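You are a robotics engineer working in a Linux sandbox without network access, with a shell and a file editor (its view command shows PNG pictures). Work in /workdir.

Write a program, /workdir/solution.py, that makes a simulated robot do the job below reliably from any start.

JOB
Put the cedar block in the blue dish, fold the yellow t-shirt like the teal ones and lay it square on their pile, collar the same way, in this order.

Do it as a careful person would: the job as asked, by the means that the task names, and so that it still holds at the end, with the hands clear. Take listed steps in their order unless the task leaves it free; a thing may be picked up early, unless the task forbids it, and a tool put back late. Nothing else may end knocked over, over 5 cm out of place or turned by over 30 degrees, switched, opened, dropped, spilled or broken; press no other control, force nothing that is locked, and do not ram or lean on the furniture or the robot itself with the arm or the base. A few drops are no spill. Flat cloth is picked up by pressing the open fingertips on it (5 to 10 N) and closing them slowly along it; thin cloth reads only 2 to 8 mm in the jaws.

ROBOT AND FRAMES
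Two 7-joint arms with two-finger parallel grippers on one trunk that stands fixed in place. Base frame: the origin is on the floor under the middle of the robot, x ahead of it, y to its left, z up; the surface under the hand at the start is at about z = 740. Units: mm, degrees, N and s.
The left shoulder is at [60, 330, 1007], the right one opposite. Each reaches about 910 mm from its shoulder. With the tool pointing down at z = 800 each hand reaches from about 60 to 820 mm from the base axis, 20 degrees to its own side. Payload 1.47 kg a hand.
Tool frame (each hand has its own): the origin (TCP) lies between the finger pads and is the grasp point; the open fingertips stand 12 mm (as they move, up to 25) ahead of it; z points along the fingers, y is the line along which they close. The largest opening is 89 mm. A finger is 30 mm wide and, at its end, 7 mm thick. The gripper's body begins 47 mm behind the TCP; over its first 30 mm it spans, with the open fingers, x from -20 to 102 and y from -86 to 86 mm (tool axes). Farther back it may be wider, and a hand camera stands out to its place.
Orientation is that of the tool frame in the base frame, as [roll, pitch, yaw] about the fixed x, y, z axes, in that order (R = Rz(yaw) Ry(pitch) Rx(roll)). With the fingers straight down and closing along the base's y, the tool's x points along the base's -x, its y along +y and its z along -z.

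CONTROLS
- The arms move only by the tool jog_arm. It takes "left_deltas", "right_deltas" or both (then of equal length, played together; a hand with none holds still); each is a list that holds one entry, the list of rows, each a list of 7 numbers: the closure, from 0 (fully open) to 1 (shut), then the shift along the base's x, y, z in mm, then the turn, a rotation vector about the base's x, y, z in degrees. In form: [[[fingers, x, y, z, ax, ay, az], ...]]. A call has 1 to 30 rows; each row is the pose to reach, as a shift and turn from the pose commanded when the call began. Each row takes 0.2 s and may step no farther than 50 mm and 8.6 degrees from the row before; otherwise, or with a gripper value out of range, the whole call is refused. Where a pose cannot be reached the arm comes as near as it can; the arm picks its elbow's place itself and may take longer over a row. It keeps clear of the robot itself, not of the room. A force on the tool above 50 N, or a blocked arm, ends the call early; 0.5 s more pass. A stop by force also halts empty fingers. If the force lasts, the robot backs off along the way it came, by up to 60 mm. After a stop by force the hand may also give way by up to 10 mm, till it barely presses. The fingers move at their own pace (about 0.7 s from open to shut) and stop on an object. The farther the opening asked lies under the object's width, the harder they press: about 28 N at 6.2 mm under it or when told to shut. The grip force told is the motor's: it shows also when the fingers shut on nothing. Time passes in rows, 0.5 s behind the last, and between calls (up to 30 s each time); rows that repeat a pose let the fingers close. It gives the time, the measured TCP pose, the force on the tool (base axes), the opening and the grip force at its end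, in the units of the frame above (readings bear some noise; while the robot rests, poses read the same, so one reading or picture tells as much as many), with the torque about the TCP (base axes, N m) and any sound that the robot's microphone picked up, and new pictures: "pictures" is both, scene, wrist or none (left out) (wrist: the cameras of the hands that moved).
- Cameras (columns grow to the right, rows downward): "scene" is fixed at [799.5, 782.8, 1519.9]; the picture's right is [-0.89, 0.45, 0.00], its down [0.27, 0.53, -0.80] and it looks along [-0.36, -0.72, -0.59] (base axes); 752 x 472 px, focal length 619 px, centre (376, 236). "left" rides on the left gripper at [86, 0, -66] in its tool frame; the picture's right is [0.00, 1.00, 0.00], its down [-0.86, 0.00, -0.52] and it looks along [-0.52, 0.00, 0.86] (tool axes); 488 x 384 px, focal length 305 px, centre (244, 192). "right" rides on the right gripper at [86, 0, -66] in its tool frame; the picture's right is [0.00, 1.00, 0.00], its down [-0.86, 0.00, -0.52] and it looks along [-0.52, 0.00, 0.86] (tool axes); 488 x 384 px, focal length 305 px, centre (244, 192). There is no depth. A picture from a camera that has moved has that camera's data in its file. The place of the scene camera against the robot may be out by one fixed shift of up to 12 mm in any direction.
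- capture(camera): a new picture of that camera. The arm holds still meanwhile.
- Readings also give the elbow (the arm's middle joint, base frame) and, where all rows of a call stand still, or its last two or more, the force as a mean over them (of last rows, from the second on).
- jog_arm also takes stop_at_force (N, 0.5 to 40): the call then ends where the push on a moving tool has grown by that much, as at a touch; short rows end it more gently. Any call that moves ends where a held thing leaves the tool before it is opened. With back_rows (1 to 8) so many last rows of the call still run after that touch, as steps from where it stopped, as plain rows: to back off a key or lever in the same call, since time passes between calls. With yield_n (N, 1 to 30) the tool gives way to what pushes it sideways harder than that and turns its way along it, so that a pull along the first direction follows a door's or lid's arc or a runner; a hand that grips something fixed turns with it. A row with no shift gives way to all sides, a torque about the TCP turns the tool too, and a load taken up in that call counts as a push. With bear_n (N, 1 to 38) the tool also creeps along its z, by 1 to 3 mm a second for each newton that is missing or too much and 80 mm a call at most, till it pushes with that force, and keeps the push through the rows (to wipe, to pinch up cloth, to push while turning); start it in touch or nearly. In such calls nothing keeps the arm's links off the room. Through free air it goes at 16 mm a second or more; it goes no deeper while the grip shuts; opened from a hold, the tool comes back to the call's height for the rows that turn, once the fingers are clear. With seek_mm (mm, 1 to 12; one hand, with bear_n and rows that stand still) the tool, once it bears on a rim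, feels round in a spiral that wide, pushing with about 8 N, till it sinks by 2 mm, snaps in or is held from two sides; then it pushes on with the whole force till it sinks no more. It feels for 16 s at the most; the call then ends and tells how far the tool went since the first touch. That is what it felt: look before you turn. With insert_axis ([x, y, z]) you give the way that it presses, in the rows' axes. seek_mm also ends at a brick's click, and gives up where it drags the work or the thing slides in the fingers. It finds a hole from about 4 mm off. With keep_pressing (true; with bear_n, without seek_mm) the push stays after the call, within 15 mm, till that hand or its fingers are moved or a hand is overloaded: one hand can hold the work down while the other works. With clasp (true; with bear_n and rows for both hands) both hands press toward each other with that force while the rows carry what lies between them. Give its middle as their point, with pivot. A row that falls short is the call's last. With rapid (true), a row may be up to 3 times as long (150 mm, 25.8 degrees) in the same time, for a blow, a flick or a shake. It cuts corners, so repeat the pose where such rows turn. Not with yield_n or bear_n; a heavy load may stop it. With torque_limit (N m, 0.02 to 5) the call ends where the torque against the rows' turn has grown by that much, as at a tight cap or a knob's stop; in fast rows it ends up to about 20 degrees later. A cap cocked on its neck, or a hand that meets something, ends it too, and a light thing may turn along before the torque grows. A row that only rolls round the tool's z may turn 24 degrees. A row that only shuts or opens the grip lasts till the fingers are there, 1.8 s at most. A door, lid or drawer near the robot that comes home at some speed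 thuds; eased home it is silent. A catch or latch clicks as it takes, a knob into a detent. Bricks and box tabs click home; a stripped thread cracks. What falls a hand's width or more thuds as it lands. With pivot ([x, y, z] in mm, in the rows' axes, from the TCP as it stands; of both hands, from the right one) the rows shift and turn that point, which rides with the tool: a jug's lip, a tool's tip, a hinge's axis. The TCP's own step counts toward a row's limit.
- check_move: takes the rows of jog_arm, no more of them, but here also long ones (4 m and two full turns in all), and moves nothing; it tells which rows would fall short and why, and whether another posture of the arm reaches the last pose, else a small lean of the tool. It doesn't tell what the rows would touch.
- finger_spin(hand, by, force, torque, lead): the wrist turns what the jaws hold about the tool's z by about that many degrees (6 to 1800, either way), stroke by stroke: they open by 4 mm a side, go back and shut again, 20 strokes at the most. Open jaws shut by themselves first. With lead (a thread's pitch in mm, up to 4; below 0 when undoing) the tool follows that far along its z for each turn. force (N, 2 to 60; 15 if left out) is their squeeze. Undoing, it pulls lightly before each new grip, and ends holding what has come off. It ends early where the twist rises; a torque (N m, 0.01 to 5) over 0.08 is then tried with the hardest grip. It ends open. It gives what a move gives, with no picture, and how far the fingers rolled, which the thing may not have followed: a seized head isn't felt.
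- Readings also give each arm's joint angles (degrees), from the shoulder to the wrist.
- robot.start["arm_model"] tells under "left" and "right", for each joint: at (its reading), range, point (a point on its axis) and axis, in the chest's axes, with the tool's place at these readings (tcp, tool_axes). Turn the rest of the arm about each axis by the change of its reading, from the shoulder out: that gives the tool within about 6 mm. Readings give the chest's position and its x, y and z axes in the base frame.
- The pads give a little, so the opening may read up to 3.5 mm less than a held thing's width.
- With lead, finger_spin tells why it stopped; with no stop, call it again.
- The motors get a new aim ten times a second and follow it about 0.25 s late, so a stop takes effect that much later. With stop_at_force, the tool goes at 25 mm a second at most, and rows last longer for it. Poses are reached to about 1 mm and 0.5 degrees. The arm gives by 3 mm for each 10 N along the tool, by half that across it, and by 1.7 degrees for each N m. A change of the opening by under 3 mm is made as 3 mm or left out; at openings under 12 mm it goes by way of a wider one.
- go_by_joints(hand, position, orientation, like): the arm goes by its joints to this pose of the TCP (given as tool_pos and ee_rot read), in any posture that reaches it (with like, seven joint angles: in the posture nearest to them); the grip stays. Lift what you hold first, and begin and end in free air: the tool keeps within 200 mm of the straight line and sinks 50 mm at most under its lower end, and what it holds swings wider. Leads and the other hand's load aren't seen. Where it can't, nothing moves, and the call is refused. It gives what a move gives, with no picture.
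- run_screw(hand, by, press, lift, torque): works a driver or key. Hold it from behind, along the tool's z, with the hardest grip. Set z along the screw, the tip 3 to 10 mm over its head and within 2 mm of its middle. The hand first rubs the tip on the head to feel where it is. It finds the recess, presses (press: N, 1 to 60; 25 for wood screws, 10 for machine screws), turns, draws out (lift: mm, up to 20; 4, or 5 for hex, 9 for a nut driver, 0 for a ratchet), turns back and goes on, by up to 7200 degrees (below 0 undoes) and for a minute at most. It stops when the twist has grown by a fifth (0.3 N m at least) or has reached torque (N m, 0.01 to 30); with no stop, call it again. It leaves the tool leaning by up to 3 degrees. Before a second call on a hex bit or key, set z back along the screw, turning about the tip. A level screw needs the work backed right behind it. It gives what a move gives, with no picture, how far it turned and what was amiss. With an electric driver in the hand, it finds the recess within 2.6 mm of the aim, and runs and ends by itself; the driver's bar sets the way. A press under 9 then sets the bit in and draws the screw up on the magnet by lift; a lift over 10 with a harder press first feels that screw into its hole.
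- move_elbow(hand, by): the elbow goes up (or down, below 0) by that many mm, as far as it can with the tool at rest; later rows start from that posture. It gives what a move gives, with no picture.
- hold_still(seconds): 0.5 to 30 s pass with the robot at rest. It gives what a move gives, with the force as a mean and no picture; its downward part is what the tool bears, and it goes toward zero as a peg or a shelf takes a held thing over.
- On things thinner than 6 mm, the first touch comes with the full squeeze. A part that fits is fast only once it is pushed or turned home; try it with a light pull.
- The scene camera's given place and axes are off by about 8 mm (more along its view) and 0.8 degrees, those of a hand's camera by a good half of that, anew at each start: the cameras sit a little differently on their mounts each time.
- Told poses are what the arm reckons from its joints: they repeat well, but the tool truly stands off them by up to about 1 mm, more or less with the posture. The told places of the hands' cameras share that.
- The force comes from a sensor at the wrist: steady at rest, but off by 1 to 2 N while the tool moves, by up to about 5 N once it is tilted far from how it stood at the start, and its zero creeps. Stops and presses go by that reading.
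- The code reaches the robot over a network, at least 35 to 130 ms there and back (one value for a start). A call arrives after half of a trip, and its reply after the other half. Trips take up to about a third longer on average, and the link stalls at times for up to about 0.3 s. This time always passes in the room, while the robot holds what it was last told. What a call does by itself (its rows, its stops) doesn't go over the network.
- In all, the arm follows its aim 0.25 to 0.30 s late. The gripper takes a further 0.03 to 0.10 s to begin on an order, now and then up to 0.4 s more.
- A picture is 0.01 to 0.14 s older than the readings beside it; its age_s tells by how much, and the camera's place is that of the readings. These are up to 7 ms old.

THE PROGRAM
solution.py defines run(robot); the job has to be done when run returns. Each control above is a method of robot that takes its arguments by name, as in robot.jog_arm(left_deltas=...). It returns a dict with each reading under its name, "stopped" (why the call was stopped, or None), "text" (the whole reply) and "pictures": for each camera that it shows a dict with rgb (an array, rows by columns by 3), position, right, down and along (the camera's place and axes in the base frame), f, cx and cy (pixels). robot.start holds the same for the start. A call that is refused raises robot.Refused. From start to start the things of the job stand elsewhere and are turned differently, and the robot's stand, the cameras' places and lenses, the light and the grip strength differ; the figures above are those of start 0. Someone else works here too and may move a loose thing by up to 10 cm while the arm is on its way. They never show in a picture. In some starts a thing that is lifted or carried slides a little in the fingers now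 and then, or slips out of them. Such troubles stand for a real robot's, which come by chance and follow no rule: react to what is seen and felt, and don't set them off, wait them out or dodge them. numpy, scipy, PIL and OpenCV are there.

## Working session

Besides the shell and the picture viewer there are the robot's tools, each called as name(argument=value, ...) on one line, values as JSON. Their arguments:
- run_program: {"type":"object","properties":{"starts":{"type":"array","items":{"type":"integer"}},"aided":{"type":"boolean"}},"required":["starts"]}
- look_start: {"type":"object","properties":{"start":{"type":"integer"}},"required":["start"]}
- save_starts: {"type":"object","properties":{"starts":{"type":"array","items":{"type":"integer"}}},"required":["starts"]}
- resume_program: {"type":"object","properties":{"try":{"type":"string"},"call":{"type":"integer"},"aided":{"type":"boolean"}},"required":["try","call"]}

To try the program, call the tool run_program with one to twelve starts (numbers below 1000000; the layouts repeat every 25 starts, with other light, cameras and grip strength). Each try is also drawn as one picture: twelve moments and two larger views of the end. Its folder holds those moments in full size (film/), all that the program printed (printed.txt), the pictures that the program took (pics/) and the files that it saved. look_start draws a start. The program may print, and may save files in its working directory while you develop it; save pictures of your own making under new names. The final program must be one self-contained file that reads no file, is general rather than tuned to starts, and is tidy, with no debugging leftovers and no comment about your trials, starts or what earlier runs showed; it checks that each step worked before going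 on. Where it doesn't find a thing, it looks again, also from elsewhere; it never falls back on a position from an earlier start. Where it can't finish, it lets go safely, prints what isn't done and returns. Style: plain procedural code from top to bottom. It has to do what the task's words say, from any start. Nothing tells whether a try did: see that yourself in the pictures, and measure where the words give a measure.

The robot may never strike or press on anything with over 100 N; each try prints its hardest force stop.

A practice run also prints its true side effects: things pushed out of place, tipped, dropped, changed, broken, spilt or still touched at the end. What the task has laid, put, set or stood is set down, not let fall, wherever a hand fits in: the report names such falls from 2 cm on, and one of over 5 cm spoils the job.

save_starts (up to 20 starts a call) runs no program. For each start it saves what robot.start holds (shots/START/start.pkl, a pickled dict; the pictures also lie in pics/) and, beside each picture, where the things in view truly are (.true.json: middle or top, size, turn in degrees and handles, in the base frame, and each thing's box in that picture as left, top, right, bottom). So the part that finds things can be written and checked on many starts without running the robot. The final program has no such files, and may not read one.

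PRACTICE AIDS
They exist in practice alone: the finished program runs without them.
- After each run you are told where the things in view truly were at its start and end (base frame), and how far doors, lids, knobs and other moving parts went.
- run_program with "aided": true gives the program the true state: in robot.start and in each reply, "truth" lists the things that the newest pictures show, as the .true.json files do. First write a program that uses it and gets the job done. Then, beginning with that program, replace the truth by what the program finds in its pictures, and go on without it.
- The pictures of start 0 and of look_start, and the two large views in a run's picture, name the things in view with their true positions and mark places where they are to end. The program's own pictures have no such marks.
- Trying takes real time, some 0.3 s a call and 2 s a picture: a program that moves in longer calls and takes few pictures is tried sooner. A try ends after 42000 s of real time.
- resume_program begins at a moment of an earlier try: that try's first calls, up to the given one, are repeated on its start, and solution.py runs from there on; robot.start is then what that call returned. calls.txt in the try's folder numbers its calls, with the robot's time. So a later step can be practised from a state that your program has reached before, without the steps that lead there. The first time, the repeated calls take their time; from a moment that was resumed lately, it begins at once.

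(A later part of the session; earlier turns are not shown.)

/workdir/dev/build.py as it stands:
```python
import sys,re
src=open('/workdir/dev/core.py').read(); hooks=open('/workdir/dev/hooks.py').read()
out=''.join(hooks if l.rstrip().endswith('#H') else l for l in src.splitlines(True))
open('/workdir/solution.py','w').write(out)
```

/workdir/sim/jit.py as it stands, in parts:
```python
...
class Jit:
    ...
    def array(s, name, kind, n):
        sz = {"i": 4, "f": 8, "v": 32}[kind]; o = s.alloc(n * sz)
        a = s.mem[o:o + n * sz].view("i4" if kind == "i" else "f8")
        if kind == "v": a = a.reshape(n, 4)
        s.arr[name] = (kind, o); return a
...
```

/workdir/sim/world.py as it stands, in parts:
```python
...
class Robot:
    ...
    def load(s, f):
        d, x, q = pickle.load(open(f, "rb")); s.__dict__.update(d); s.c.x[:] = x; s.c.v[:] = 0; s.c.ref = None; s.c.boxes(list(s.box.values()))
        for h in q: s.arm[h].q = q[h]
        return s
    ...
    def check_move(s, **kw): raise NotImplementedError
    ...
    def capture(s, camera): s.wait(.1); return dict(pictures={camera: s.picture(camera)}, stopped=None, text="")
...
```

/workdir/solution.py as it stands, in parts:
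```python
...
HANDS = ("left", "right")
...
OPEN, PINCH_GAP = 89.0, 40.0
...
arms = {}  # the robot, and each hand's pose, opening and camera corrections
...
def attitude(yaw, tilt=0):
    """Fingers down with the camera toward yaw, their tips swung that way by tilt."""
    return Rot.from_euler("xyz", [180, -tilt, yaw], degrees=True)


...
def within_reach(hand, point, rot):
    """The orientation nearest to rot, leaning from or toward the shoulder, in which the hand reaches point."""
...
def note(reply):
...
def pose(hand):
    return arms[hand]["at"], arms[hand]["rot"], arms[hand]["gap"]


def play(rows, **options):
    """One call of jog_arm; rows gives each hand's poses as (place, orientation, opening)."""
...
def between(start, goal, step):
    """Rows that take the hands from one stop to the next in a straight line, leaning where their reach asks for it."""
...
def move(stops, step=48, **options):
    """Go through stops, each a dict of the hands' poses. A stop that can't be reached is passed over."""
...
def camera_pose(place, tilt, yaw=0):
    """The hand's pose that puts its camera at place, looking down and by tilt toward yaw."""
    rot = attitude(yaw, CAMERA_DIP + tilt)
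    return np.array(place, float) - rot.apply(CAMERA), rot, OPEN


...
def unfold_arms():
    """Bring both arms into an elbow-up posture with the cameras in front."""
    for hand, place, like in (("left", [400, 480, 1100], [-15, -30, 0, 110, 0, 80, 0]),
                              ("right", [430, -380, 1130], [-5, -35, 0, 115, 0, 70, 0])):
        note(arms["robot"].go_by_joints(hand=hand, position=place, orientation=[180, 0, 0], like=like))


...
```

View /workdir/tmp/a.png

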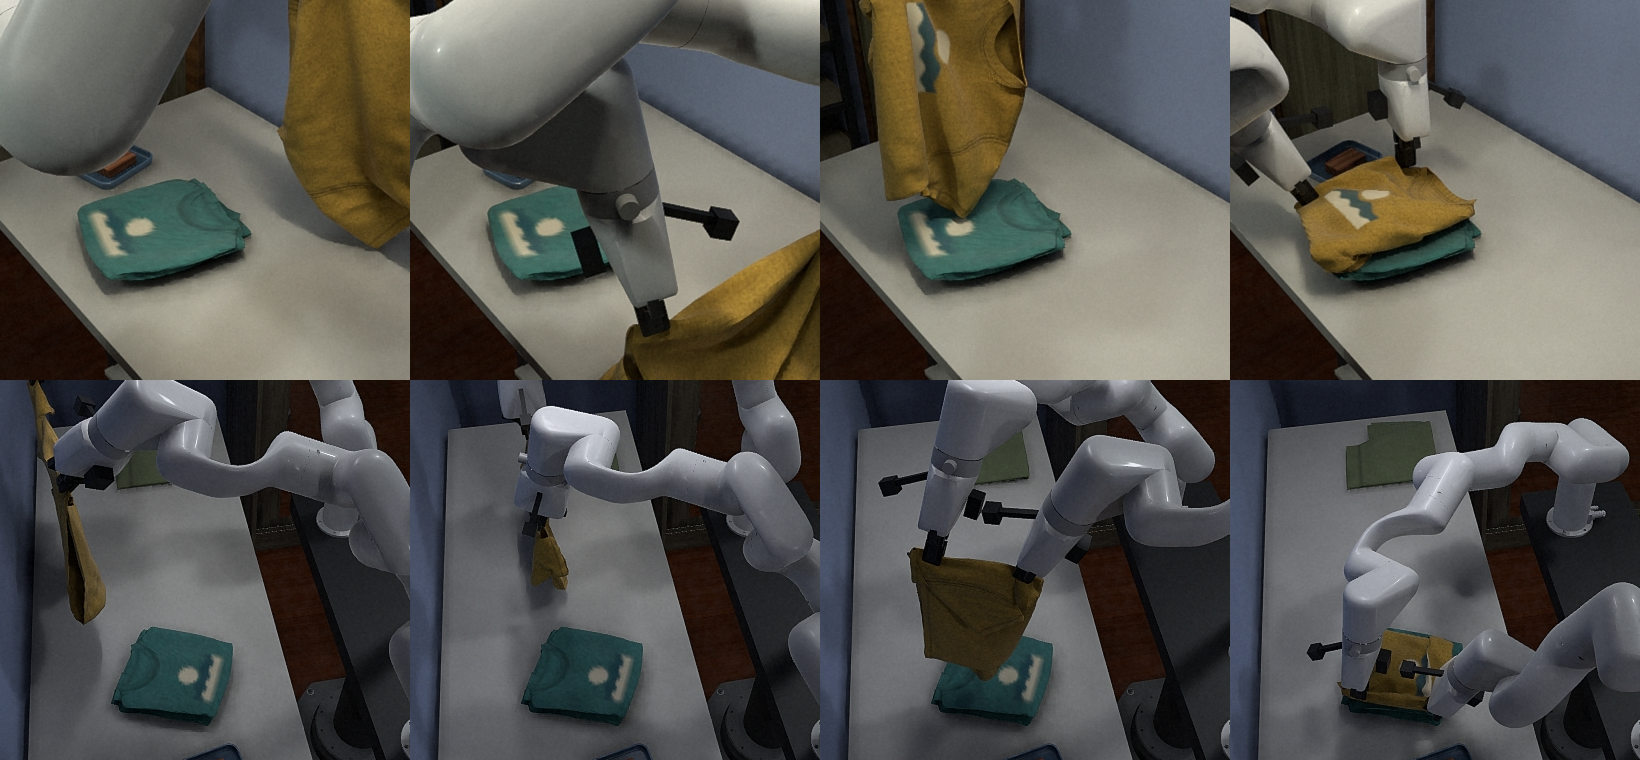

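View /workdir/runs/009_start1/film.png

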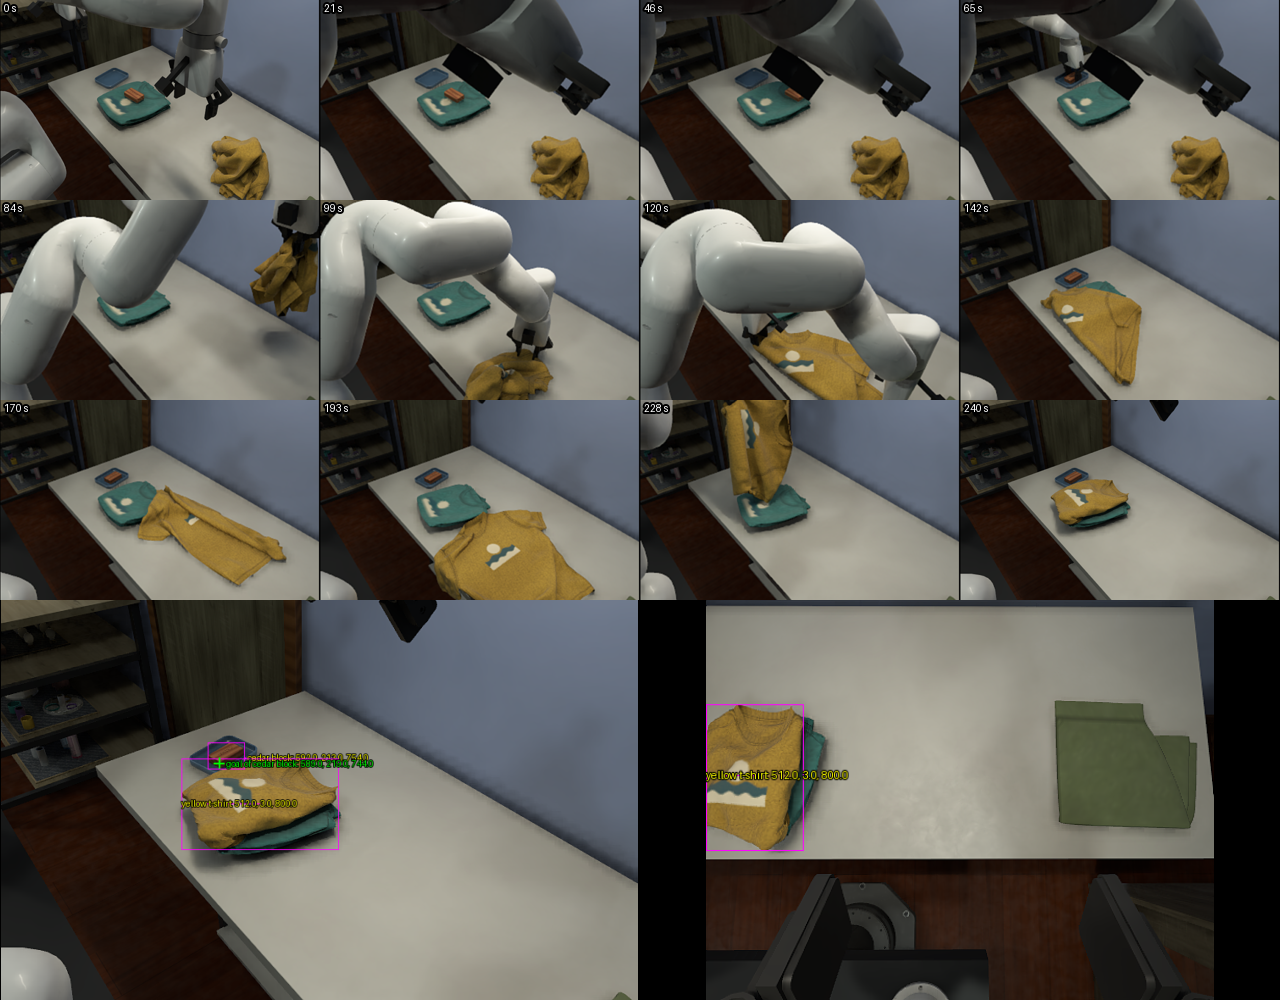

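```bash
cd /workdir; python3 - <<'EOF'
import cv2,numpy as np,glob,pickle
src=open('dev/core.py').read(); g={}; exec(src,g)
def tv(d,n,z,c,half=190,cell=.8):
    S=pickle.load(open(f'{d}/s{n:02d}.pkl','rb')); shots=[dict(s,rgb=s['rgb'].astype('f4')) for s in S['shots']]
    g['GRID']=np.stack(np.meshgrid(np.arange(c[0]-half,c[0]+half,cell),np.arange(c[1]-half,c[1]+half,cell),indexing='ij'),-1)
    v=g['top_view'](shots,z); return np.clip(cv2.cvtColor(v,cv2.COLOR_HSV2BGR)*220,0,255).astype('u1')[::-1,::-1]
a=np.hstack([tv('runs/009_start1',8,800,(520,0)),tv('runs/009_start10',8,800,(560,85)),tv('runs/009_start10',7,745,(440,-300),285,1.2)])
fs=sorted(glob.glob('runs/009_start2/pics/*left.png')); print(fs[:8])
b=np.hstack([cv2.resize(cv2.imread(f),(475,374)) for f in fs[4:7]])
cv2.imwrite('tmp/a.png',np.vstack([a,b]))
EOF
sed -n 8,22p runs/009_start2/log.txt | cut -c1-220;  grep -v '|' runs/009_start1/log.txt | cut -c1-160 | grep -v '^[a-z]' | sed -n 3,200p | grep -v hem
```

```text
['runs/009_start2/pics/000_left.png', 'runs/009_start2/pics/004_left.png', 'runs/009_start2/pics/005_left.png', 'runs/009_start2/pics/006_left.png', 'runs/009_start2/pics/008_left.png', 'runs/009_start2/pics/010_left.png', 'runs/009_start2/pics/012_left.png', 'runs/009_start2/pics/013_left.png']
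 15.0       | l [320, 380, 1294] w88.9 f[0, 0, 0] q[-8, -60, -4, 122, 4, 75, -12] r [320, -29, 1293] w88.9 f[0, 0, 0] q[-11, -46, 41, 102, 9, 77, 31] 
 15.0 table [ 360. -620.] [938. 568.]
 17.4       | l [366, 150, 1294] w88.9 f[0, 0, 0] q[-13, -48, 26, 111, 12, 75, 14] r [366, -261, 1294] w88.9 f[0, 0, 0] q[-3, -51, 9, 117, 4, 73, 6] 
 17.4 box 5 [458. 548.] 0 136 28
 17.4 box 5 [567. 208.] 135 69 41
 17.4 box 200 [570. 451.] 9 131 102
 17.4 block in dish? -40 -240
 17.4 block grip left 180 0 180
 19.6       | l [366, 150, 1294] w88.9 f[0, 0, 0] q[-13, -49, 26, 111, 12, 75, 14] r [319, -528, 1244] w88.9 f[0, 0, 0] q[-2, -56, -26, 123, -6, 71, -25] 
 22.2       | l [555, 220, 967] w66.0 f[0, 0, 0] q[-9, 8, 22, 108, -4, 65, -30] r [319, -527, 1245] w88.9 f[0, 0, 0] q[-2, -56, -26, 123, -6, 71, -25] 
 22.2 box 5 [408. 408.] 90 308 84
 22.2 box 5 [388. 178.] 90 92 44
 24.3       | l [388, 196, 967] w66.0 f[0, 0, 0] q[-3, -24, 23, 139, 10, 64, -76] r [319, -527, 1244] w88.9 f[1, 0, 0] q[-2, -56, -26, 123, -6, 71, -25] 
 24.3 box 5 [566. 211.] 135 65 49
 26.5       | l [555, 222, 967] w66.0 f[0, 0, 0] q[-10, 8, 24, 108, -3, 64, -30] r [319, -527, 1244] w88.9 f[1, 0, 0] q[-2, -56, -26, 123, -6, 71, -25] 
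 15.5 table [ 360. -628.] [928. 366.]
 18.4 box 5 [562.   5.] 98 72 42
 18.4 box 200 [594. 217.] 12 132 102
 18.4 block in dish? -76 -200
 18.4 block grip left 0 0 0
 25.5 box 5 [566.  13.] 99 73 41
 31.1 felt 782.55
 40.2 box 5 [630. -39.] 100 74 44
 40.2 box 200 [594. 217.] 12 133 101
 40.2 block in dish? -19 -257
 40.2 block grip left 0 0 0
 46.2 box 5 [632. -29.] 98 74 41
 51.6 felt 782.45
 59.2 box 200 [593. 214.] 12 135 104
 68.3 box 5 [585. 206.] 11 69 38
 68.3 box 200 [594. 217.] 13 132 101
 68.3 box 5 [597. 211.] 11 73 40
 68.3 block in dish? 2 -6
 71.1 print [470.  13.] -1.6 sun 53 1 band [ 32. 120.] 3328 1908
 71.1 pile (array([549.,   5.]), np.float64(-1.5522858883992967)) (array([549.,   5.]), 180.0, 226.0, 198.0)
 74.7 ===== 1 ['heap'] area 30292.0 [{'name': 'yellow t-shirt', 'centre': [627.0, -432.0, 775.0], 'corners': [[525.0, -412.0, 746.0], [572.0, -540.0, 747.0], [7
 74.7 plan 0.02 [ 692. -416.] -10 1 320.0
 95.2 ===== 2 ['heap', 'strand'] area 38024.0 [{'name': 'yellow t-shirt', 'centre': [443.0, -361.0, 765.0], 'corners': [[317.0, -394.0, 760.0], [589.0, -444.0, 
 95.2 strand (array([ 312., -390.]), np.float64(-156.46659500958947), np.float32(0.6844548)) (array([ 608., -326.]), np.float64(27.308446535823087), np.float32(
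 95.2 plan 0.5 [ 668. -560.] -60 1 530.0
 95.2 pinch right [ 588. -336.] yaw 29 tilt 0.0 askew 2
115.8 ===== 3 ['heap', 'strand', 'strand'] area 72056.0 [{'name': 'yellow t-shirt', 'centre': [491.0, -305.0, 753.0], 'corners': [[392.0, -92.0, 761.0], [457.0,
115.8 strand (array([404., -88.]), np.float64(111.27985487061217), np.float32(0.6651199)) (array([ 558., -546.]), np.float64(-50.49869641016427), np.float32(0.7
115.8 spread cost 0.7
115.8 plan 2.04 [ 740. -104.] 0 1 330.0
115.8 pinch left [ 412. -109.] yaw -71 tilt 0.0 askew 1
115.8 pinch right [ 544. -529.] yaw -72 tilt 0.0 askew 0
142.3 ===== 4 ['heap', 'strand', 'strand', 'diagonal'] area 85164.0 [{'name': 'yellow t-shirt', 'centre': [498.0, -58.0, 768.0], 'corners': [[403.0, 145.0, 750.
142.3 spread cost 241.5
142.3 plan 8.62 [ 476. -296.] 10 -1 256.67
142.3 pinch left [566.  77.] yaw -107 tilt 0.0 askew 2
142.3 pinch right [ 432. -319.] yaw 72 tilt 0.0 askew 0
169.9 ===== 5 ['heap', 'strand', 'strand', 'diagonal', 'cuffs'] area 98404.0 [{'name': 'yellow t-shirt', 'centre': [677.0, -240.0, 753.0], 'corners': [[472.0, -
169.9 plan 13.61 [ 716. -272.] 20 1 300.0
169.9 pinch left [ 503. -157.] yaw -73 tilt 0.0 askew -2
169.9 pinch right [ 600. -441.] yaw -72 tilt 0.0 askew -1
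193.1 ===== 6 ['heap', 'strand', 'strand', 'diagonal', 'cuffs', 'flat'] area 132532.0 [{'name': 'yellow t-shirt', 'centre': [531.0, -318.0, 744.0], 'corners': [
193.1 print [ 527. -296.] 91.3 sun 45 0 band [ 42. 116.] 3788 1304
193.1 chest [1. 1. 1.]
193.1 waist [ 529. -348.] {1: np.float64(166.43557713159436), -1: np.float64(169.65955524969442)}
193.1 plan 1.51 [ 644. -320.] 10 1 236.0
193.1 pinch left [ 382. -351.] yaw -15 tilt 20.0 askew -16
193.1 pinch right [ 678. -344.] yaw 4 tilt 0.0 askew 2
200.9 SHORT 2 of 16 343 time_s: 200.9
201.8 SHORT 0 of 13 333 time_s: 201.8
202.8 SHORT 0 of 12 326 time_s: 202.8
203.8 SHORT 0 of 11 317 time_s: 203.8
204.7 SHORT 0 of 10 306 time_s: 204.7
205.8 SHORT 0 of 20 331 time_s: 205.8
216.4 ===== 7 ['heap', 'strand', 'strand', 'diagonal', 'cuffs', 'flat', 'halved'] area 83640.0 [{'name': 'yellow t-shirt', 'centre': [502.0, -340.0, 752.0], 'co
216.4 print [ 456. -346.] 9.6 sun 45 1 band [ 42. 119.] 3716 1368
216.4 chest [1. 1. 1.]
216.4 halved 244.75 [0.4  0.64]
216.4 pile way [6, 8, 1837, 1270] 1 left far; fold 244.75
216.4 pinch left [ 568. -222.] yaw -2 tilt 18.0 askew -12
216.4 pinch right [ 403. -250.] yaw 8 tilt 38.0 askew -1
229.7 SHORT 0 of 19 352 time_s: 229.7
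240.3 ===== 8 ['heap', 'strand', 'strand', 'diagonal', 'cuffs', 'flat', 'halved', 'piled'] area 57564.0 [{'name': 'yellow t-shirt', 'centre': [512.0, 3.0, 800.0
240.3 print [488.   4.] -5.0 sun 50 -1 band [ 47. 126.] 3984 1480
240.3 on pile [-165. -144.  109.  124.] [-101.  -92.   98.  107.] [-61.  -2.]
240.3 end [{'name': 'cedar block', 'centre': [592.0, 213.0, 754.0], 'size': [70.0, 40.0, 20.0], 'yaw': -168.0, 'tilt': 0, 'foot_top_z': [744.0, 764.0]}, {'name'
```

View /workdir/tmp/a.png

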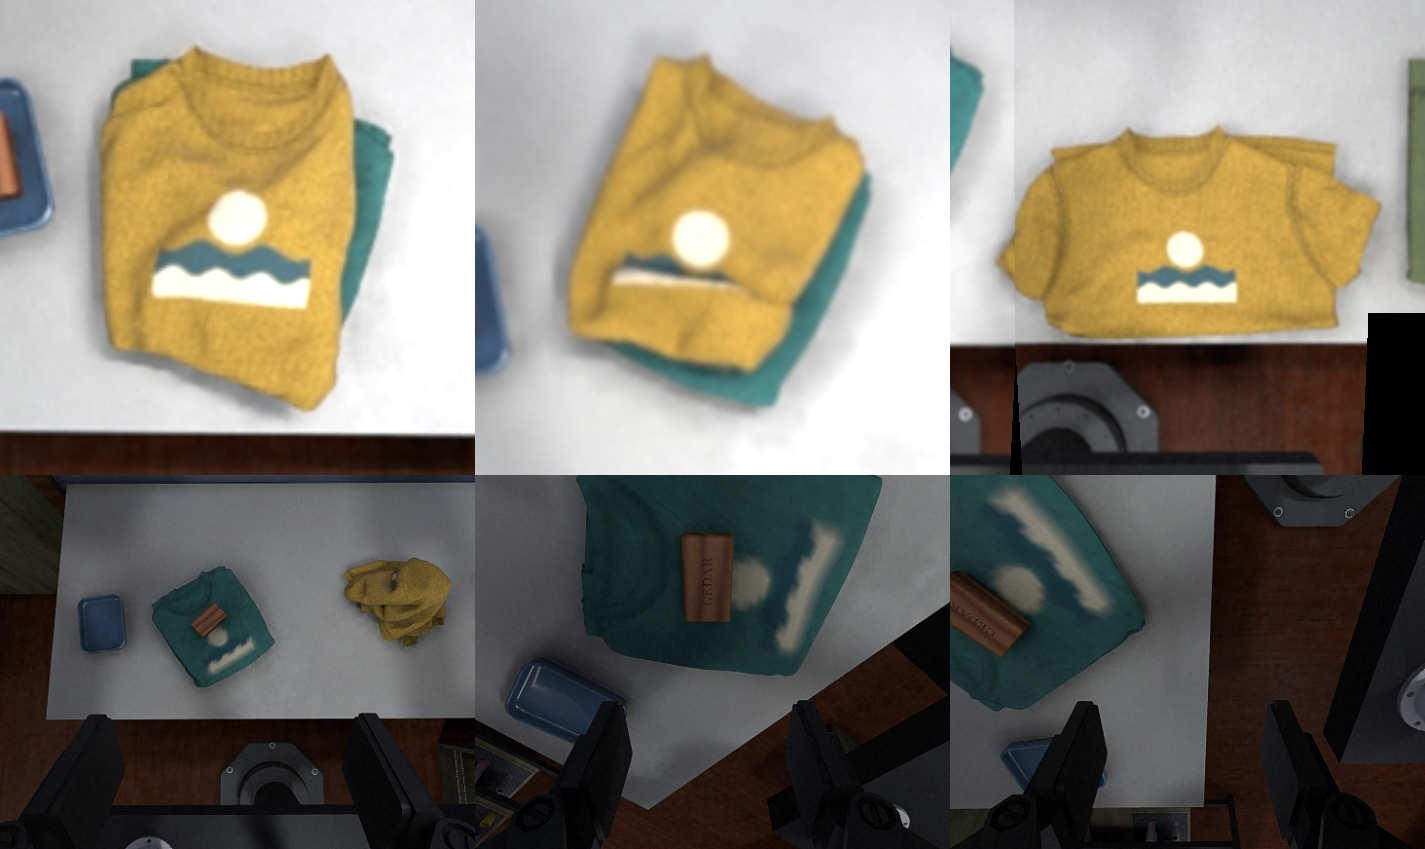

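```bash
cd /workdir; head -5 runs/009_start10/calls.txt | cut -c1-300; grep -c . runs/009_start10/calls.txt; grep -i -n "short\|clear\|reach" runs/009_start*/calls.txt | cut -c1-300 | head; grep -n "SHORT" runs/009_start*/log.txt | cut -c1-80; grep -rl check_move runs/*/solution.py | head; grep -h -B1 "SHORT" runs/009_start{1,10,0,6,20}/log.txt | grep '|' | cut -c1-220
```

```text
1 3.2 s go_by_joints
2 6.9 s go_by_joints
3 9.1 s jog_arm
4 11.8 s jog_arm
5 15.2 s jog_arm
73
runs/009_start0/log.txt:144:231.6 SHORT 2 of 4 17 time_s: 231.6
runs/009_start1/log.txt:120:200.9 SHORT 2 of 16 343 time_s: 200.9
runs/009_start1/log.txt:130:201.8 SHORT 0 of 13 333 time_s: 201.8
runs/009_start1/log.txt:140:202.8 SHORT 0 of 12 326 time_s: 202.8
runs/009_start1/log.txt:150:203.8 SHORT 0 of 11 317 time_s: 203.8
runs/009_start1/log.txt:160:204.7 SHORT 0 of 10 306 time_s: 204.7
runs/009_start1/log.txt:170:205.8 SHORT 0 of 20 331 time_s: 205.8
runs/009_start1/log.txt:194:229.7 SHORT 0 of 19 352 time_s: 229.7
runs/009_start10/log.txt:90:139.4 SHORT 12 of 17 166 time_s: 139.4
runs/009_start10/log.txt:130:190.5 SHORT 5 of 22 422 time_s: 190.5
runs/009_start20/log.txt:106:164.6 SHORT 12 of 17 153 time_s: 164.6
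200.9       | l [399, -342, 892] w3.6 f[0, 0, 0] q[-98, -64, 131, 46, 46, 71, 32] r [682, -354, 905] w3.9 f[1, 1, 0] q[22, 37, -33, 82, 21, 67, -10] 
201.8       | l [406, -336, 895] w3.6 f[0, 0, 0] q[-98, -64, 131, 47, 46, 70, 29] r [685, -364, 918] w3.9 f[0, 0, -1] q[21, 37, -34, 80, 22, 69, -4] 
202.8       | l [412, -333, 899] w3.6 f[0, 0, 0] q[-98, -63, 130, 48, 46, 70, 27] r [688, -373, 931] w3.9 f[0, 0, -1] q[21, 37, -36, 78, 22, 70, 2] 
203.8       | l [419, -328, 902] w3.6 f[0, 0, 0] q[-99, -63, 130, 47, 46, 71, 24] r [689, -380, 941] w3.9 f[0, 0, -1] q[22, 38, -39, 77, 25, 72, 6] 
204.7       | l [427, -322, 907] w3.6 f[0, 0, 0] q[-98, -62, 130, 48, 45, 70, 21] r [692, -388, 952] w3.9 f[0, 0, -1] q[21, 38, -40, 74, 25, 74, 11] 
205.8       | l [438, -314, 912] w3.6 f[0, 0, 0] q[-99, -61, 130, 49, 45, 70, 17] r [694, -394, 958] w3.9 f[0, 0, -1] q[20, 39, -40, 72, 26, 76, 15] 
229.7       | l [632, 32, 1146] w3.9 f[0, 0, 0] q[-142, -33, 160, 47, 12, 90, 9] r [445, 42, 1165] w4.4 f[1, 0, -1] q[65, 1, -12, 90, -21, 76, 58] 
139.4       | l [440, -238, 924] w39.6 f[0, 0, 0] q[-81, -65, 102, 70, 58, 76, 22] r [754, -341, 909] w39.6 f[0, 0, 0] q[-16, 45, 26, 68, -22, 63, 20] 
190.5       | l [348, -223, 1015] w4.8 f[1, 0, 0] q[-57, -51, 98, 85, 33, 68, 44] r [511, -228, 1058] w6.8 f[-1, 0, -1] q[-51, -7, 60, 106, 7, 78, 6] 
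231.6       | l [705, -106, 787] w40.0 f[2, -3, 19] q[-115, -88, 103, 45, 58, 58, 44] r [412, -452, 768] w4.0 f[0, 0, 5] q[81, -29, -105, 146, -51, 38, -34] 
164.6       | l [479, -158, 919] w39.6 f[-1, 0, 0] q[-94, -48, 123, 75, 38, 74, 26] r [720, -199, 908] w39.6 f[0, 0, 0] q[2, 43, 16, 66, -12, 69, 20] 
```

```bash
cd /workdir; for s in 0 1 6 20; do echo "== $s"; grep -A3 -h "pinch" runs/009_start$s/log.txt | sed 's/ q\[[^]]*\]//g' | awk '/pinch/{printf "%s; ", $0; next} /w[0-9]\.[0-9] /{print "   ->" $0}' | cut -c1-230; done; python3 - <<'EOF'
import pickle,numpy as np
m=pickle.load(open('/workdir/shots/0/start.pkl','rb'))['arm_model']['left']
print(np.round(m['range']))
EOF
```

```text
== 0
 70.1 pinch right [ 607. -396.] yaw -17 tilt 0.0 askew -1;    -> 77.0       | l [363, 40, 1295] w88.7 f[0, 0, 0] r [608, -397, 767] w4.7 f[0, 0, 6] 
   -> 80.3       | l [363, 40, 1295] w88.7 f[0, 0, 0] r [674, -569, 1325] w4.3 f[1, 0, -3] 
 90.8 pinch left [390. -82.] yaw -66 tilt 0.0 askew -2;  90.8 pinch right [ 574. -467.] yaw -65 tilt 0.0 askew 0;    -> 98.3       | l [390, -84, 774] w4.0 f[-1, -1, 6] r [576, -468, 767] w3.1 f[0, 0, 6] 
   ->101.7       | l [773, 21, 1126] w3.7 f[0, -1, -1] r [773, -411, 1128] w3.1 f[0, 0, -2] 
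111.5 pinch left [416.  30.] yaw -50 tilt 0.0 askew 1; 111.5 pinch right [ 641. -253.] yaw -52 tilt 0.0 askew -1;    ->119.0       | l [417, 29, 768] w7.1 f[0, 0, 6] r [641, -253, 767] w4.0 f[-1, -1, 6] 
   ->122.2       | l [398, -148, 1171] w7.1 f[0, 0, 0] r [461, -506, 1170] w4.0 f[0, 0, 0] 
134.4 pinch left [ 705. -106.] yaw -84 tilt 30.0 askew 28; 134.4 pinch right [ 558. -475.] yaw 69 tilt 0.0 askew 0;    ->141.1       | l [697, -108, 771] w8.4 f[1, 0, 5] r [561, -476, 767] w3.7 f[1, 0, 6] 
   ->144.2       | l [396, -138, 1169] w8.1 f[0, 0, 0] r [463, -515, 1169] w3.7 f[0, 0, 0] 
156.4 pinch left [744. -33.] yaw -78 tilt 30.0 askew 27; 156.4 pinch right [ 666. -317.] yaw 76 tilt 0.0 askew 2;    ->162.9       | l [736, -36, 811] w1.6 f[1, 1, 3] r [669, -317, 767] w3.7 f[0, 0, 6] 
   ->166.3       | l [696, -93, 1236] w1.6 f[0, 0, 0] r [789, -363, 1237] w3.1 f[1, 0, -3] 
178.1 pinch right [ 661. -469.] yaw -18 tilt 0.0 askew 1;    ->185.3       | l [363, 111, 1294] w88.7 f[0, 0, 0] r [663, -470, 767] w4.0 f[-1, 0, 6] 
   ->188.6       | l [364, 110, 1294] w88.7 f[0, 0, 0] r [674, -568, 1323] w4.0 f[1, -1, -3] 
198.9 pinch left [385. -66.] yaw -71 tilt 0.0 askew -2; 198.9 pinch right [ 568. -528.] yaw -66 tilt 0.0 askew 2;    ->206.8       | l [386, -67, 764] w4.0 f[-1, 0, 6] r [571, -528, 767] w3.7 f[-1, 0, 7] 
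   ->210.9       | l [771, 53, 1128] w4.0 f[0, 0, 0] r [772, -447, 1129] w3.7 f[0, 0, -2] 
221.3 pinch left [715. -94.] yaw 17 tilt 30.0 askew -33; 221.3 pinch right [ 411. -451.] yaw 51 tilt 0.0 askew 1;    ->228.5       | l [720, -103, 808] w0.0 f[0, 0, 0] r [413, -452, 768] w4.0 f[-2, 0, 7] 
   ->230.1       | l [703, -107, 873] w45.3 f[0, 0, 0] r [412, -452, 768] w4.0 f[1, 0, 4] 
230.1 pinch left [ 705. -101.] yaw 16 tilt 30.0 askew -33;    ->231.6       | l [705, -106, 787] w40.0 f[2, -3, 19] r [412, -452, 768] w4.0 f[0, 0, 5] 
== 1
 95.2 pinch right [ 588. -336.] yaw 29 tilt 0.0 askew 2;    ->102.1       | l [364, 40, 1295] w88.9 f[0, 0, 0] r [589, -335, 768] w3.9 f[0, 1, 6] 
   ->105.7       | l [364, 40, 1295] w88.9 f[0, 0, 0] r [674, -594, 1325] w3.6 f[0, 0, -2] 
115.8 pinch left [ 412. -109.] yaw -71 tilt 0.0 askew 1; 115.8 pinch right [ 544. -529.] yaw -72 tilt 0.0 askew 0;    ->127.8       | l [412, -109, 771] w6.5 f[0, 0, 6] r [545, -530, 767] w3.1 f[-1, 0, 7] 
   ->132.0       | l [772, 120, 1128] w4.4 f[0, 0, 0] r [772, -325, 1129] w3.1 f[0, 0, -1] 
142.3 pinch left [566.  77.] yaw -107 tilt 0.0 askew 2; 142.3 pinch right [ 432. -319.] yaw 72 tilt 0.0 askew 0;    ->154.9       | l [566, 76, 809] w4.4 f[-1, 0, 7] r [434, -320, 767] w3.1 f[-1, 0, 6] 
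   ->158.7       | l [395, -96, 1170] w3.9 f[0, 0, 0] r [467, -509, 1173] w3.1 f[1, 0, 0] 
169.9 pinch left [ 503. -157.] yaw -73 tilt 0.0 askew -2; 169.9 pinch right [ 600. -441.] yaw -72 tilt 0.0 askew -1;    ->177.7       | l [506, -157, 767] w3.6 f[1, 0, 6] r [602, -442, 767] w3.6 f[1, 1, 6] 
   ->182.1       | l [690, -106, 1234] w3.6 f[0, 0, 0] r [792, -397, 1236] w3.6 f[0, 0, -1] 
193.1 pinch left [ 382. -351.] yaw -15 tilt 20.0 askew -16; 193.1 pinch right [ 678. -344.] yaw 4 tilt 0.0 askew 2;    ->199.4       | l [390, -347, 770] w3.6 f[0, -1, 5] r [680, -344, 767] w4.7 f[0, 0, 6] 
   ->200.9       | l [399, -342, 892] w3.6 f[0, 0, 0] r [682, -354, 905] w3.9 f[1, 1, 0] 
216.4 pinch left [ 568. -222.] yaw -2 tilt 18.0 askew -12; 216.4 pinch right [ 403. -250.] yaw 8 tilt 38.0 askew -1;    ->223.2       | l [577, -228, 771] w4.7 f[2, 0, 7] r [401, -250, 770] w4.4 f[-1, -1, 6] 
   ->228.2       | l [628, 33, 1168] w3.9 f[0, -1, 0] r [444, 42, 1173] w4.4 f[1, 0, -1] 
== 6
 67.1 pinch right [ 498. -172.] yaw 95 tilt 0.0 askew -1;    -> 74.5       | l [313, 135, 1294] w88.8 f[1, 0, 0] r [500, -170, 766] w4.0 f[-1, 0, 6] 
   -> 78.0       | l [313, 135, 1294] w88.8 f[1, 0, 0] r [705, -308, 1325] w4.0 f[0, 0, -1] 
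 88.5 pinch left [353. 126.] yaw -60 tilt 0.0 askew 2;  88.5 pinch right [ 576. -285.] yaw -60 tilt 0.0 askew 1;    -> 96.4       | l [353, 126, 766] w5.2 f[1, 0, 5] r [578, -285, 769] w6.8 f[-1, -1, 7] 
   ->100.2       | l [728, 203, 1131] w4.8 f[0, 0, -1] r [729, -266, 1130] w5.2 f[0, 1, 0] 
109.7 pinch left [358. 202.] yaw -53 tilt 0.0 askew -1; 109.7 pinch right [570. -70.] yaw -53 tilt 0.0 askew -1;    ->117.9       | l [359, 201, 765] w5.2 f[1, 0, 5] r [570, -71, 768] w4.0 f[0, 0, 6] 
   ->120.9       | l [382, 92, 1172] w5.2 f[0, 0, 0] r [382, -252, 1171] w4.0 f[0, 1, 0] 
132.7 pinch left [747.  94.] yaw 46 tilt 12.0 askew -7; 132.7 pinch right [ 470. -276.] yaw 53 tilt 0.0 askew -1;    ->145.9       | l [754, 96, 770] w8.0 f[0, 0, 6] r [471, -275, 767] w4.0 f[-1, 0, 6] 
   ->149.3       | l [382, 156, 1169] w4.0 f[0, -1, 0] r [382, -316, 1171] w3.6 f[0, 0, 0] 
160.4 pinch left [747. 137.] yaw 54 tilt 6.0 askew -3; 160.4 pinch right [ 574. -135.] yaw 56 tilt 0.0 askew -2;    ->168.1       | l [750, 138, 769] w7.2 f[-1, 0, 6] r [575, -135, 769] w6.8 f[1, 0, 6] 
   ->171.7       | l [746, 64, 1236] w6.8 f[1, 0, 0] r [746, -269, 1238] w5.2 f[0, 1, -1] 
181.6 pinch right [ 602. -251.] yaw -7 tilt 0.0 askew 0;    ->189.2       | l [313, 306, 1295] w88.8 f[1, 0, 0] r [603, -250, 768] w4.4 f[-1, 0, 7] 
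   ->192.8       | l [313, 306, 1295] w88.8 f[1, 0, 0] r [705, -308, 1325] w4.4 f[0, 0, -1] 
203.7 pinch right [652. -56.] yaw -25 tilt 0.0 askew 1;    ->211.2       | l [313, 341, 1294] w88.8 f[1, 0, 0] r [654, -55, 768] w6.4 f[0, 0, 6] 
   ->215.4       | l [313, 341, 1294] w88.8 f[0, 0, 0] r [703, -306, 1326] w4.8 f[0, 0, -1] 
225.6 pinch left [328.  97.] yaw -56 tilt 0.0 askew 1; 225.6 pinch right [ 488. -151.] yaw -57 tilt 0.0 askew 0;    ->233.2       | l [327, 96, 775] w8.4 f[-1, -1, 7] r [491, -150, 769] w5.2 f[1, 0, 7] 
   ->237.5       | l [746, 51, 1238] w7.6 f[0, 0, -1] r [745, -254, 1238] w4.4 f[0, 0, -1] 
== 20
 91.5 pinch right [ 573. -310.] yaw 32 tilt 0.0 askew 0;    -> 98.6       | l [311, 41, 1295] w88.8 f[0, 0, 0] r [574, -309, 768] w4.8 f[0, 1, 6] 
   ->102.0       | l [311, 41, 1295] w88.8 f[0, 0, 0] r [728, -494, 1324] w4.8 f[1, 0, 0] 
112.2 pinch left [377. -59.] yaw -66 tilt 0.0 askew 2; 112.2 pinch right [ 530. -424.] yaw -66 tilt 0.0 askew 1;    ->119.6       | l [376, -62, 770] w6.9 f[-1, -1, 6] r [531, -424, 768] w5.3 f[-1, 0, 6] 
   ->122.8       | l [726, 5, 1127] w6.0 f[0, 0, -1] r [729, -397, 1130] w4.8 f[0, 0, -1] 
132.2 pinch left [367.   9.] yaw -51 tilt 0.0 askew 1; 132.2 pinch right [ 595. -281.] yaw -50 tilt 0.0 askew 2;    ->144.2       | l [367, 7, 770] w6.4 f[0, 0, 5] r [596, -280, 768] w5.5 f[0, 0, 6] 
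   ->147.8       | l [334, 177, 1172] w5.3 f[0, -1, 0] r [334, -192, 1170] w5.5 f[0, 0, 0] 
159.7 pinch left [ 497. -175.] yaw -4 tilt 0.0 askew -2; 159.7 pinch right [ 751. -183.] yaw -3 tilt 0.0 askew -1; 190.8 pinch right [ 345. -424.] yaw 52 tilt 0.0 askew -2;    ->197.6       | l [311, 180, 1294] w88.8 f[0, -1, 0] r
   ->201.6       | l [311, 180, 1294] w88.8 f[0, 0, 0] r [729, -495, 1326] w7.1 f[1, 0, -1] 
211.7 pinch right [ 638. -278.] yaw -35 tilt 0.0 askew -1;    ->218.8       | l [312, 149, 1295] w88.8 f[0, 0, 0] r [640, -278, 768] w3.9 f[0, 0, 6] 
   ->222.3       | l [312, 149, 1295] w88.8 f[0, 0, 0] r [726, -495, 1323] w3.9 f[0, 0, 0] 
232.8 pinch left [347. -56.] yaw -38 tilt 0.0 askew 0; 232.8 pinch right [ 699. -339.] yaw -41 tilt 0.0 askew -2;    ->240.5       | l [348, -57, 771] w7.1 f[0, 0, 6] r [699, -340, 768] w5.3 f[-1, 0, 6] 
   ->243.8       | l [724, -16, 1128] w6.4 f[0, -1, 0] r [729, -471, 1130] w4.8 f[0, 0, 0] 
253.2 pinch left [ 609. -290.] yaw -18 tilt 42.0 askew -52; 253.2 pinch right [ 338. -466.] yaw 34 tilt 0.0 askew 1;    ->260.2       | l [602, -304, 770] w3.2 f[0, 0, 6] r [340, -467, 768] w6.4 f[-1, 1, 8] 
   ->264.4       | l [694, -27, 1235] w3.2 f[0, -1, 0] r [750, -348, 1239] w4.8 f[0, 0, 0] 
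[[-175.  175.]
 [-116.  118.]
 [-175.  175.]
 [  -3.  181.]
 [-175.  175.]
 [ -95.  178.]
 [-175.  175.]]
```

```bash
cd /workdir; cat > dev/p1.py <<'EOF'

import time
def probe(stops):
    d={}
    for h in stops[0]:
        at,rot,_=pose(h)
        d[h+"_deltas"]=[[[float(v) for v in (1-s[h][2]/OPEN,*(s[h][0]-at),*(s[h][1]*rot.inv()).as_rotvec(degrees=True))] for s in stops]]
    try: return arms["robot"].check_move(**d)
    except arms["robot"].Refused as e: return {"text":"REFUSED "+str(e)}
def tipose(h,xy,z,rot,gap=0):
    p=np.array([*xy,z]); rot=within_reach(h,p-within_reach(h,p,rot).apply([0,0,24]),rot); return (p-rot.apply([0,0,24]),rot,gap)
def run(robot):
    arms.update(robot=robot, **{h: {"gap": OPEN, "mount": np.zeros(2)} for h in HANDS}); note(robot.start); unfold_arms()
    move([{"left":camera_pose([350,150,1400],12),"right":camera_pose([350,-260,1400],12)}])
    for L,R in (((455,-292),(788,-352)),((497,-175),(751,-183)),((350,-196),(512,-194)),((450,100),(450,-300))):
        t=time.time()
        r=probe([{h:tipose(h,xy,z,attitude(0,10),40) for h,xy in zip(HANDS,(L,R))} for z in (880,770,1100)])
        print(L,R,round(time.time()-t,2),{k:v for k,v in r.items() if k not in("text","pictures")},'\n',r["text"],'\n')
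    st=[{h:tipose(h,xy,z,attitude(0,10),40) for h,xy in zip(HANDS,((497,-175),(751,-183)))} for z in (1000,)]
    for k in range(3):
        rows=between({h:pose(h) for h in HANDS},st[0],48)
        r=play({h:[row[h] for row in rows] for h in HANDS}); print(r["text"][-700:], '\n', [k for k in r],'\n')
    print(robot.move_elbow(hand="right",by=200)["text"][-500:])
    print(robot.capture(camera="scene")["text"][:100])
EOF
python3 dev/build.py; cat dev/p1.py >> solution.py
```

```text
(no output)
```

run_program(starts=[10], aided=true)

```text
start 10: the program ran to its end; ended at 17 s after 12 calls; force stops 0; side effects: none; picture: runs/010_start10/film.png
truly, at the start (base frame, mm): cedar block middle [567.0, 83.0, 791.0], turned -101.0 degrees; blue dish top [515.0, 319.0, 744.0], turned 101.0 degrees; yellow t-shirt middle [729.0, -373.0, 775.0], its own corners (two of the hem, then the upper outer ends) [[718.0, -293.0, 742.0], [750.0, -364.0, 741.0], [635.0, -409.0, 741.0], [789.0, -300.0, 743.0]], the middle of its top edge [695.0, -474.0, 742.0], 17% lying open; folded teal t-shirt middle [561.0, 83.0, 771.0], turned -112.0 degrees; folded teal t-shirt middle [571.0, 86.0, 750.0], turned -114.0 degrees; blue dish middle [515.0, 319.0, 749.0], turned -169.0 degrees
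truly, at the end (base frame, mm): cedar block middle [567.0, 83.0, 791.0], turned -101.0 degrees; blue dish top [515.0, 319.0, 744.0], turned 101.0 degrees; yellow t-shirt middle [729.0, -373.0, 775.0], its own corners (two of the hem, then the upper outer ends) [[718.0, -293.0, 742.0], [750.0, -364.0, 741.0], [635.0, -409.0, 741.0], [789.0, -300.0, 743.0]], the middle of its top edge [695.0, -474.0, 742.0], 17% lying open; folded teal t-shirt middle [561.0, 83.0, 771.0], turned -112.0 degrees; folded teal t-shirt middle [571.0, 86.0, 750.0], turned -114.0 degrees
 44.9, 20.7, 47.6, -17.8, 79.8, 18.7]
right_elbow: [300.0, -296.9, 1180.1]
left joints allow a turn about the tool's z of: [250.0, -110.0]
right joints allow a turn about the tool's z of: [30.0, -200.0]
chest position: [-0.0, -0.1, 1007.0]
chest axes: [[1.0, 0.0, 0.0], [0.0, 1.0, 0.0], [0.0, 0.0, 1.0]] 
 ['stopped', 'text', 'time_s', 'left_tool_pos', 'left_ee_rot', 'left_contact_force', 'left_wrist_torque', 'left_grip_width', 'left_grasp_force', 'left_joint angles', 'left_elbow', 'right_tool_pos', 'right_ee_rot', 'right_contact_force', 'right_wrist_torque', 'right_grip_width', 'right_grasp_force', 'right_joint angles', 'right_elbow', "left joints allow a turn about the tool's z of", "right joints allow a turn about the tool's z of", 'chest position', 'chest axes', 'truth', 'pictures'] 

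: [-0.01, -0.01, 0.0]
left_grip_width: 40.4
left_grasp_force: 0.1
left_joint angles: [24.8, 45.7, 54.4, 57.3, -44.8, 87.8, 68.2]
left_elbow: [252.1, 194.1, 1190.0]
right_tool_pos: [746.9, -182.8, 1023.1]
right_ee_rot: [-179.8, -10.0, -0.1]
right_contact_force: [0.0, 0.3, -0.1]
right_wrist_torque: [-0.03, 0.01, -0.02]
right_grip_width: 40.0
right_grasp_force: 0.1
right_joint angles: [3.5, 45.5, 20.7, 46.2, -17.5, 80.6, 18.6]
right_elbow: [302.0, -297.0, 1177.0]
left joints allow a turn about the tool's z of: [250.0, -110.0]
right joints allow a turn about the tool's z of: [30.0, -200.0]
chest position: [-0.1, -0.1, 1007.0]
chest axes: [[1.0, 0.0, 0.0001], [0.0, 1.0, 0.0], [-0.0001, 0.0, 1.0]] 
 ['stopped', 'text', 'time_s', 'left_tool_pos', 'left_ee_rot', 'left_contact_force', 'left_wrist_torque', 'left_grip_width', 'left_grasp_force', 'left_joint angles', 'left_elbow', 'right_tool_pos', 'right_ee_rot', 'right_contact_force', 'right_wrist_torque', 'right_grip_width', 'right_grasp_force', 'right_joint angles', 'right_elbow', "left joints allow a turn about the tool's z of", "right joints allow a turn about the tool's z of", 'chest position', 'chest axes', 'truth', 'pictures'] 

t_elbow: [252.1, 194.1, 1190.0]
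right_tool_pos: [747.3, -183.2, 1023.5]
right_ee_rot: [-179.8, -10.1, -0.1]
right_contact_force: [-0.1, 0.2, -0.3]
right_wrist_torque: [-0.03, -0.02, -0.01]
right_grip_width: 40.0
right_grasp_force: 0.1
right_joint angles: [3.5, 45.5, 20.6, 46.0, -17.6, 80.7, 18.6]
right_elbow: [302.0, -297.0, 1177.0]
right hand out of reach, approached as far as the arm can: row 1
chest position: [-0.0, -0.1, 1007.0]
chest axes: [[1.0, 0.0, 0.0], [0.0, 1.0, 0.0], [0.0, 0.0, 1.0]]
taken
```

```bash
cd /workdir; head -c 5000 runs/010_start10/printed.txt | grep -v "^left_\|^right_\|^chest" | cut -c1-900
```

```text
(455, -292) (788, -352) 3.45 {'stopped': None, 'every row is in reach': '', 'truth': [{'name': 'cedar block', 'centre': [567.0, 83.0, 791.0], 'size': [70.0, 40.0, 20.0], 'yaw': -101.0, 'tilt': 0, 'foot_top_z': [781.0, 801.0]}, {'name': 'blue dish', 'top': [515.0, 319.0, 744.0], 'size': [82.0, 112.0], 'yaw': 101.0}, {'name': 'yellow t-shirt', 'centre': [729.0, -373.0, 775.0], 'corners': [[625.0, -366.0, 746.0], [687.0, -487.0, 747.0], [820.0, -395.0, 750.0], [775.0, -254.0, 744.0]], 'top_z': 868.0, 'own_corners': [[718.0, -293.0, 742.0], [750.0, -364.0, 741.0], [635.0, -409.0, 741.0], [789.0, -300.0, 743.0]], 'lies_open': 0.17, 'neck': [695.0, -474.0, 742.0]}]} 
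 every row is in reach 

(497, -175) (751, -183) 0.76 {'stopped': None, 'every row is in reach': '', 'truth': [{'name': 'cedar block', 'centre': [567.0, 83.0, 791.0], 'size': [70.0, 40.0, 20.0], 'yaw': -101.0, 'tilt': 0, 'foot_top_z': [781.0, 801.0]}, {'name': 'blue dish', 'top': [515.0, 319.0, 744.0], 'size': [82.0, 112.0], 'yaw': 101.0}, {'name': 'yellow t-shirt', 'centre': [729.0, -373.0, 775.0], 'corners': [[625.0, -366.0, 746.0], [687.0, -487.0, 747.0], [820.0, -395.0, 750.0], [775.0, -254.0, 744.0]], 'top_z': 868.0, 'own_corners': [[718.0, -293.0, 742.0], [750.0, -364.0, 741.0], [635.0, -409.0, 741.0], [789.0, -300.0, 743.0]], 'lies_open': 0.17, 'neck': [695.0, -474.0, 742.0]}]} 
 every row is in reach 

(350, -196) (512, -194) 2.37 {'stopped': None, 'left hand would fall short': 'row 1 (row 1: the arm would meet the other arm; short by 74.0 mm and 5.0 degrees; no clear posture reaches the last pose from here; it does with the tool turned by [-15.0, 0.0, -3.0] degrees about the base axes)', 'truth': [{'name': 'cedar block', 'centre': [567.0, 83.0, 791.0], 'size': [70.0, 40.0, 20.0], 'yaw': -101.0, 'tilt': 0, 'foot_top_z': [781.0, 801.0]}, {'name': 'blue dish', 'top': [515.0, 319.0, 744.0], 'size': [82.0, 112.0], 'yaw': 101.0}, {'name': 'yellow t-shirt', 'centre': [729.0, -373.0, 775.0], 'corners': [[625.0, -366.0, 746.0], [687.0, -487.0, 747.0], [820.0, -395.0, 750.0], [775.0, -254.0, 744.0]], 'top_z': 868.0, 'own_corners': [[718.0, -293.0, 742.0], [750.0, -364.0, 741.0], [635.0, -409.0, 741.0], [789.0, -300.0, 743.0]], 'lies_open': 0.17, 'neck': [695.0, -474.0, 742.0]}]} 
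 left hand would fall short: row 1 (row 1: the arm would meet the other arm; short by 74.0 mm and 5.0 degrees; no clear posture reaches the last pose from here; it does with the tool turned by [-15.0, 0.0, -3.0] degrees about the base axes) 

(450, 100) (450, -300) 0.84 {'stopped': None, 'every row is in reach': '', 'truth': [{'name': 'cedar block', 'centre': [567.0, 83.0, 791.0], 'size': [70.0, 40.0, 20.0], 'yaw': -101.0, 'tilt': 0, 'foot_top_z': [781.0, 801.0]}, {'name': 'blue dish', 'top': [515.0, 319.0, 744.0], 'size': [82.0, 112.0], 'yaw': 101.0}, {'name': 'yellow t-shirt', 'centre': [729.0, -373.0, 775.0], 'corners': [[625.0, -366.0, 746.0], [687.0, -487.0, 747.0], [820.0, -395.0, 750.0], [775.0, -254.0, 744.0]], 'top_z': 868.0, 'own_corners': [[718.0, -293.0, 742.0], [750.0, -364.0, 741.0], [635.0, -409.0, 741.0], [789.0, -300.0, 743.0]], 'lies_open': 0.17, 'neck': [695.0, -474.0, 742.0]}]} 
 every row is in reach 

st_torque: [0.01, 0.0, 0.01]
left joints allow a turn about the tool's z of: [250.0, -110.0]
right joints allow a turn about the tool's z of: [30.0, -200.0]
 ['stopped', 'text', 'time_s', 'left_tool_pos', 'left_ee_rot', 'left_contact_force', 'left_wrist_torque', 'left_grip_width', 'left_grasp_force', 'left_joint angles', 'left_elbow', 'right_tool_pos', 'right_ee_rot', 'right_contact_force', 'right_wrist_torque', 'right_grip_width', 'right_grasp_force', 'right_joint angles', 'right_elbow', "left joints allow a turn about the tool's z of", "right joints allow a turn about the tool's z of", 'chest position', 'chest axes', 'truth', 'pictures'] 

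wrist_torque: [-0.01, 0.01, 0.01]
left joints allow a turn about the tool's z of: [250.0, -110.0]
right joints allow a turn about the tool's z of: [30.0, 
```

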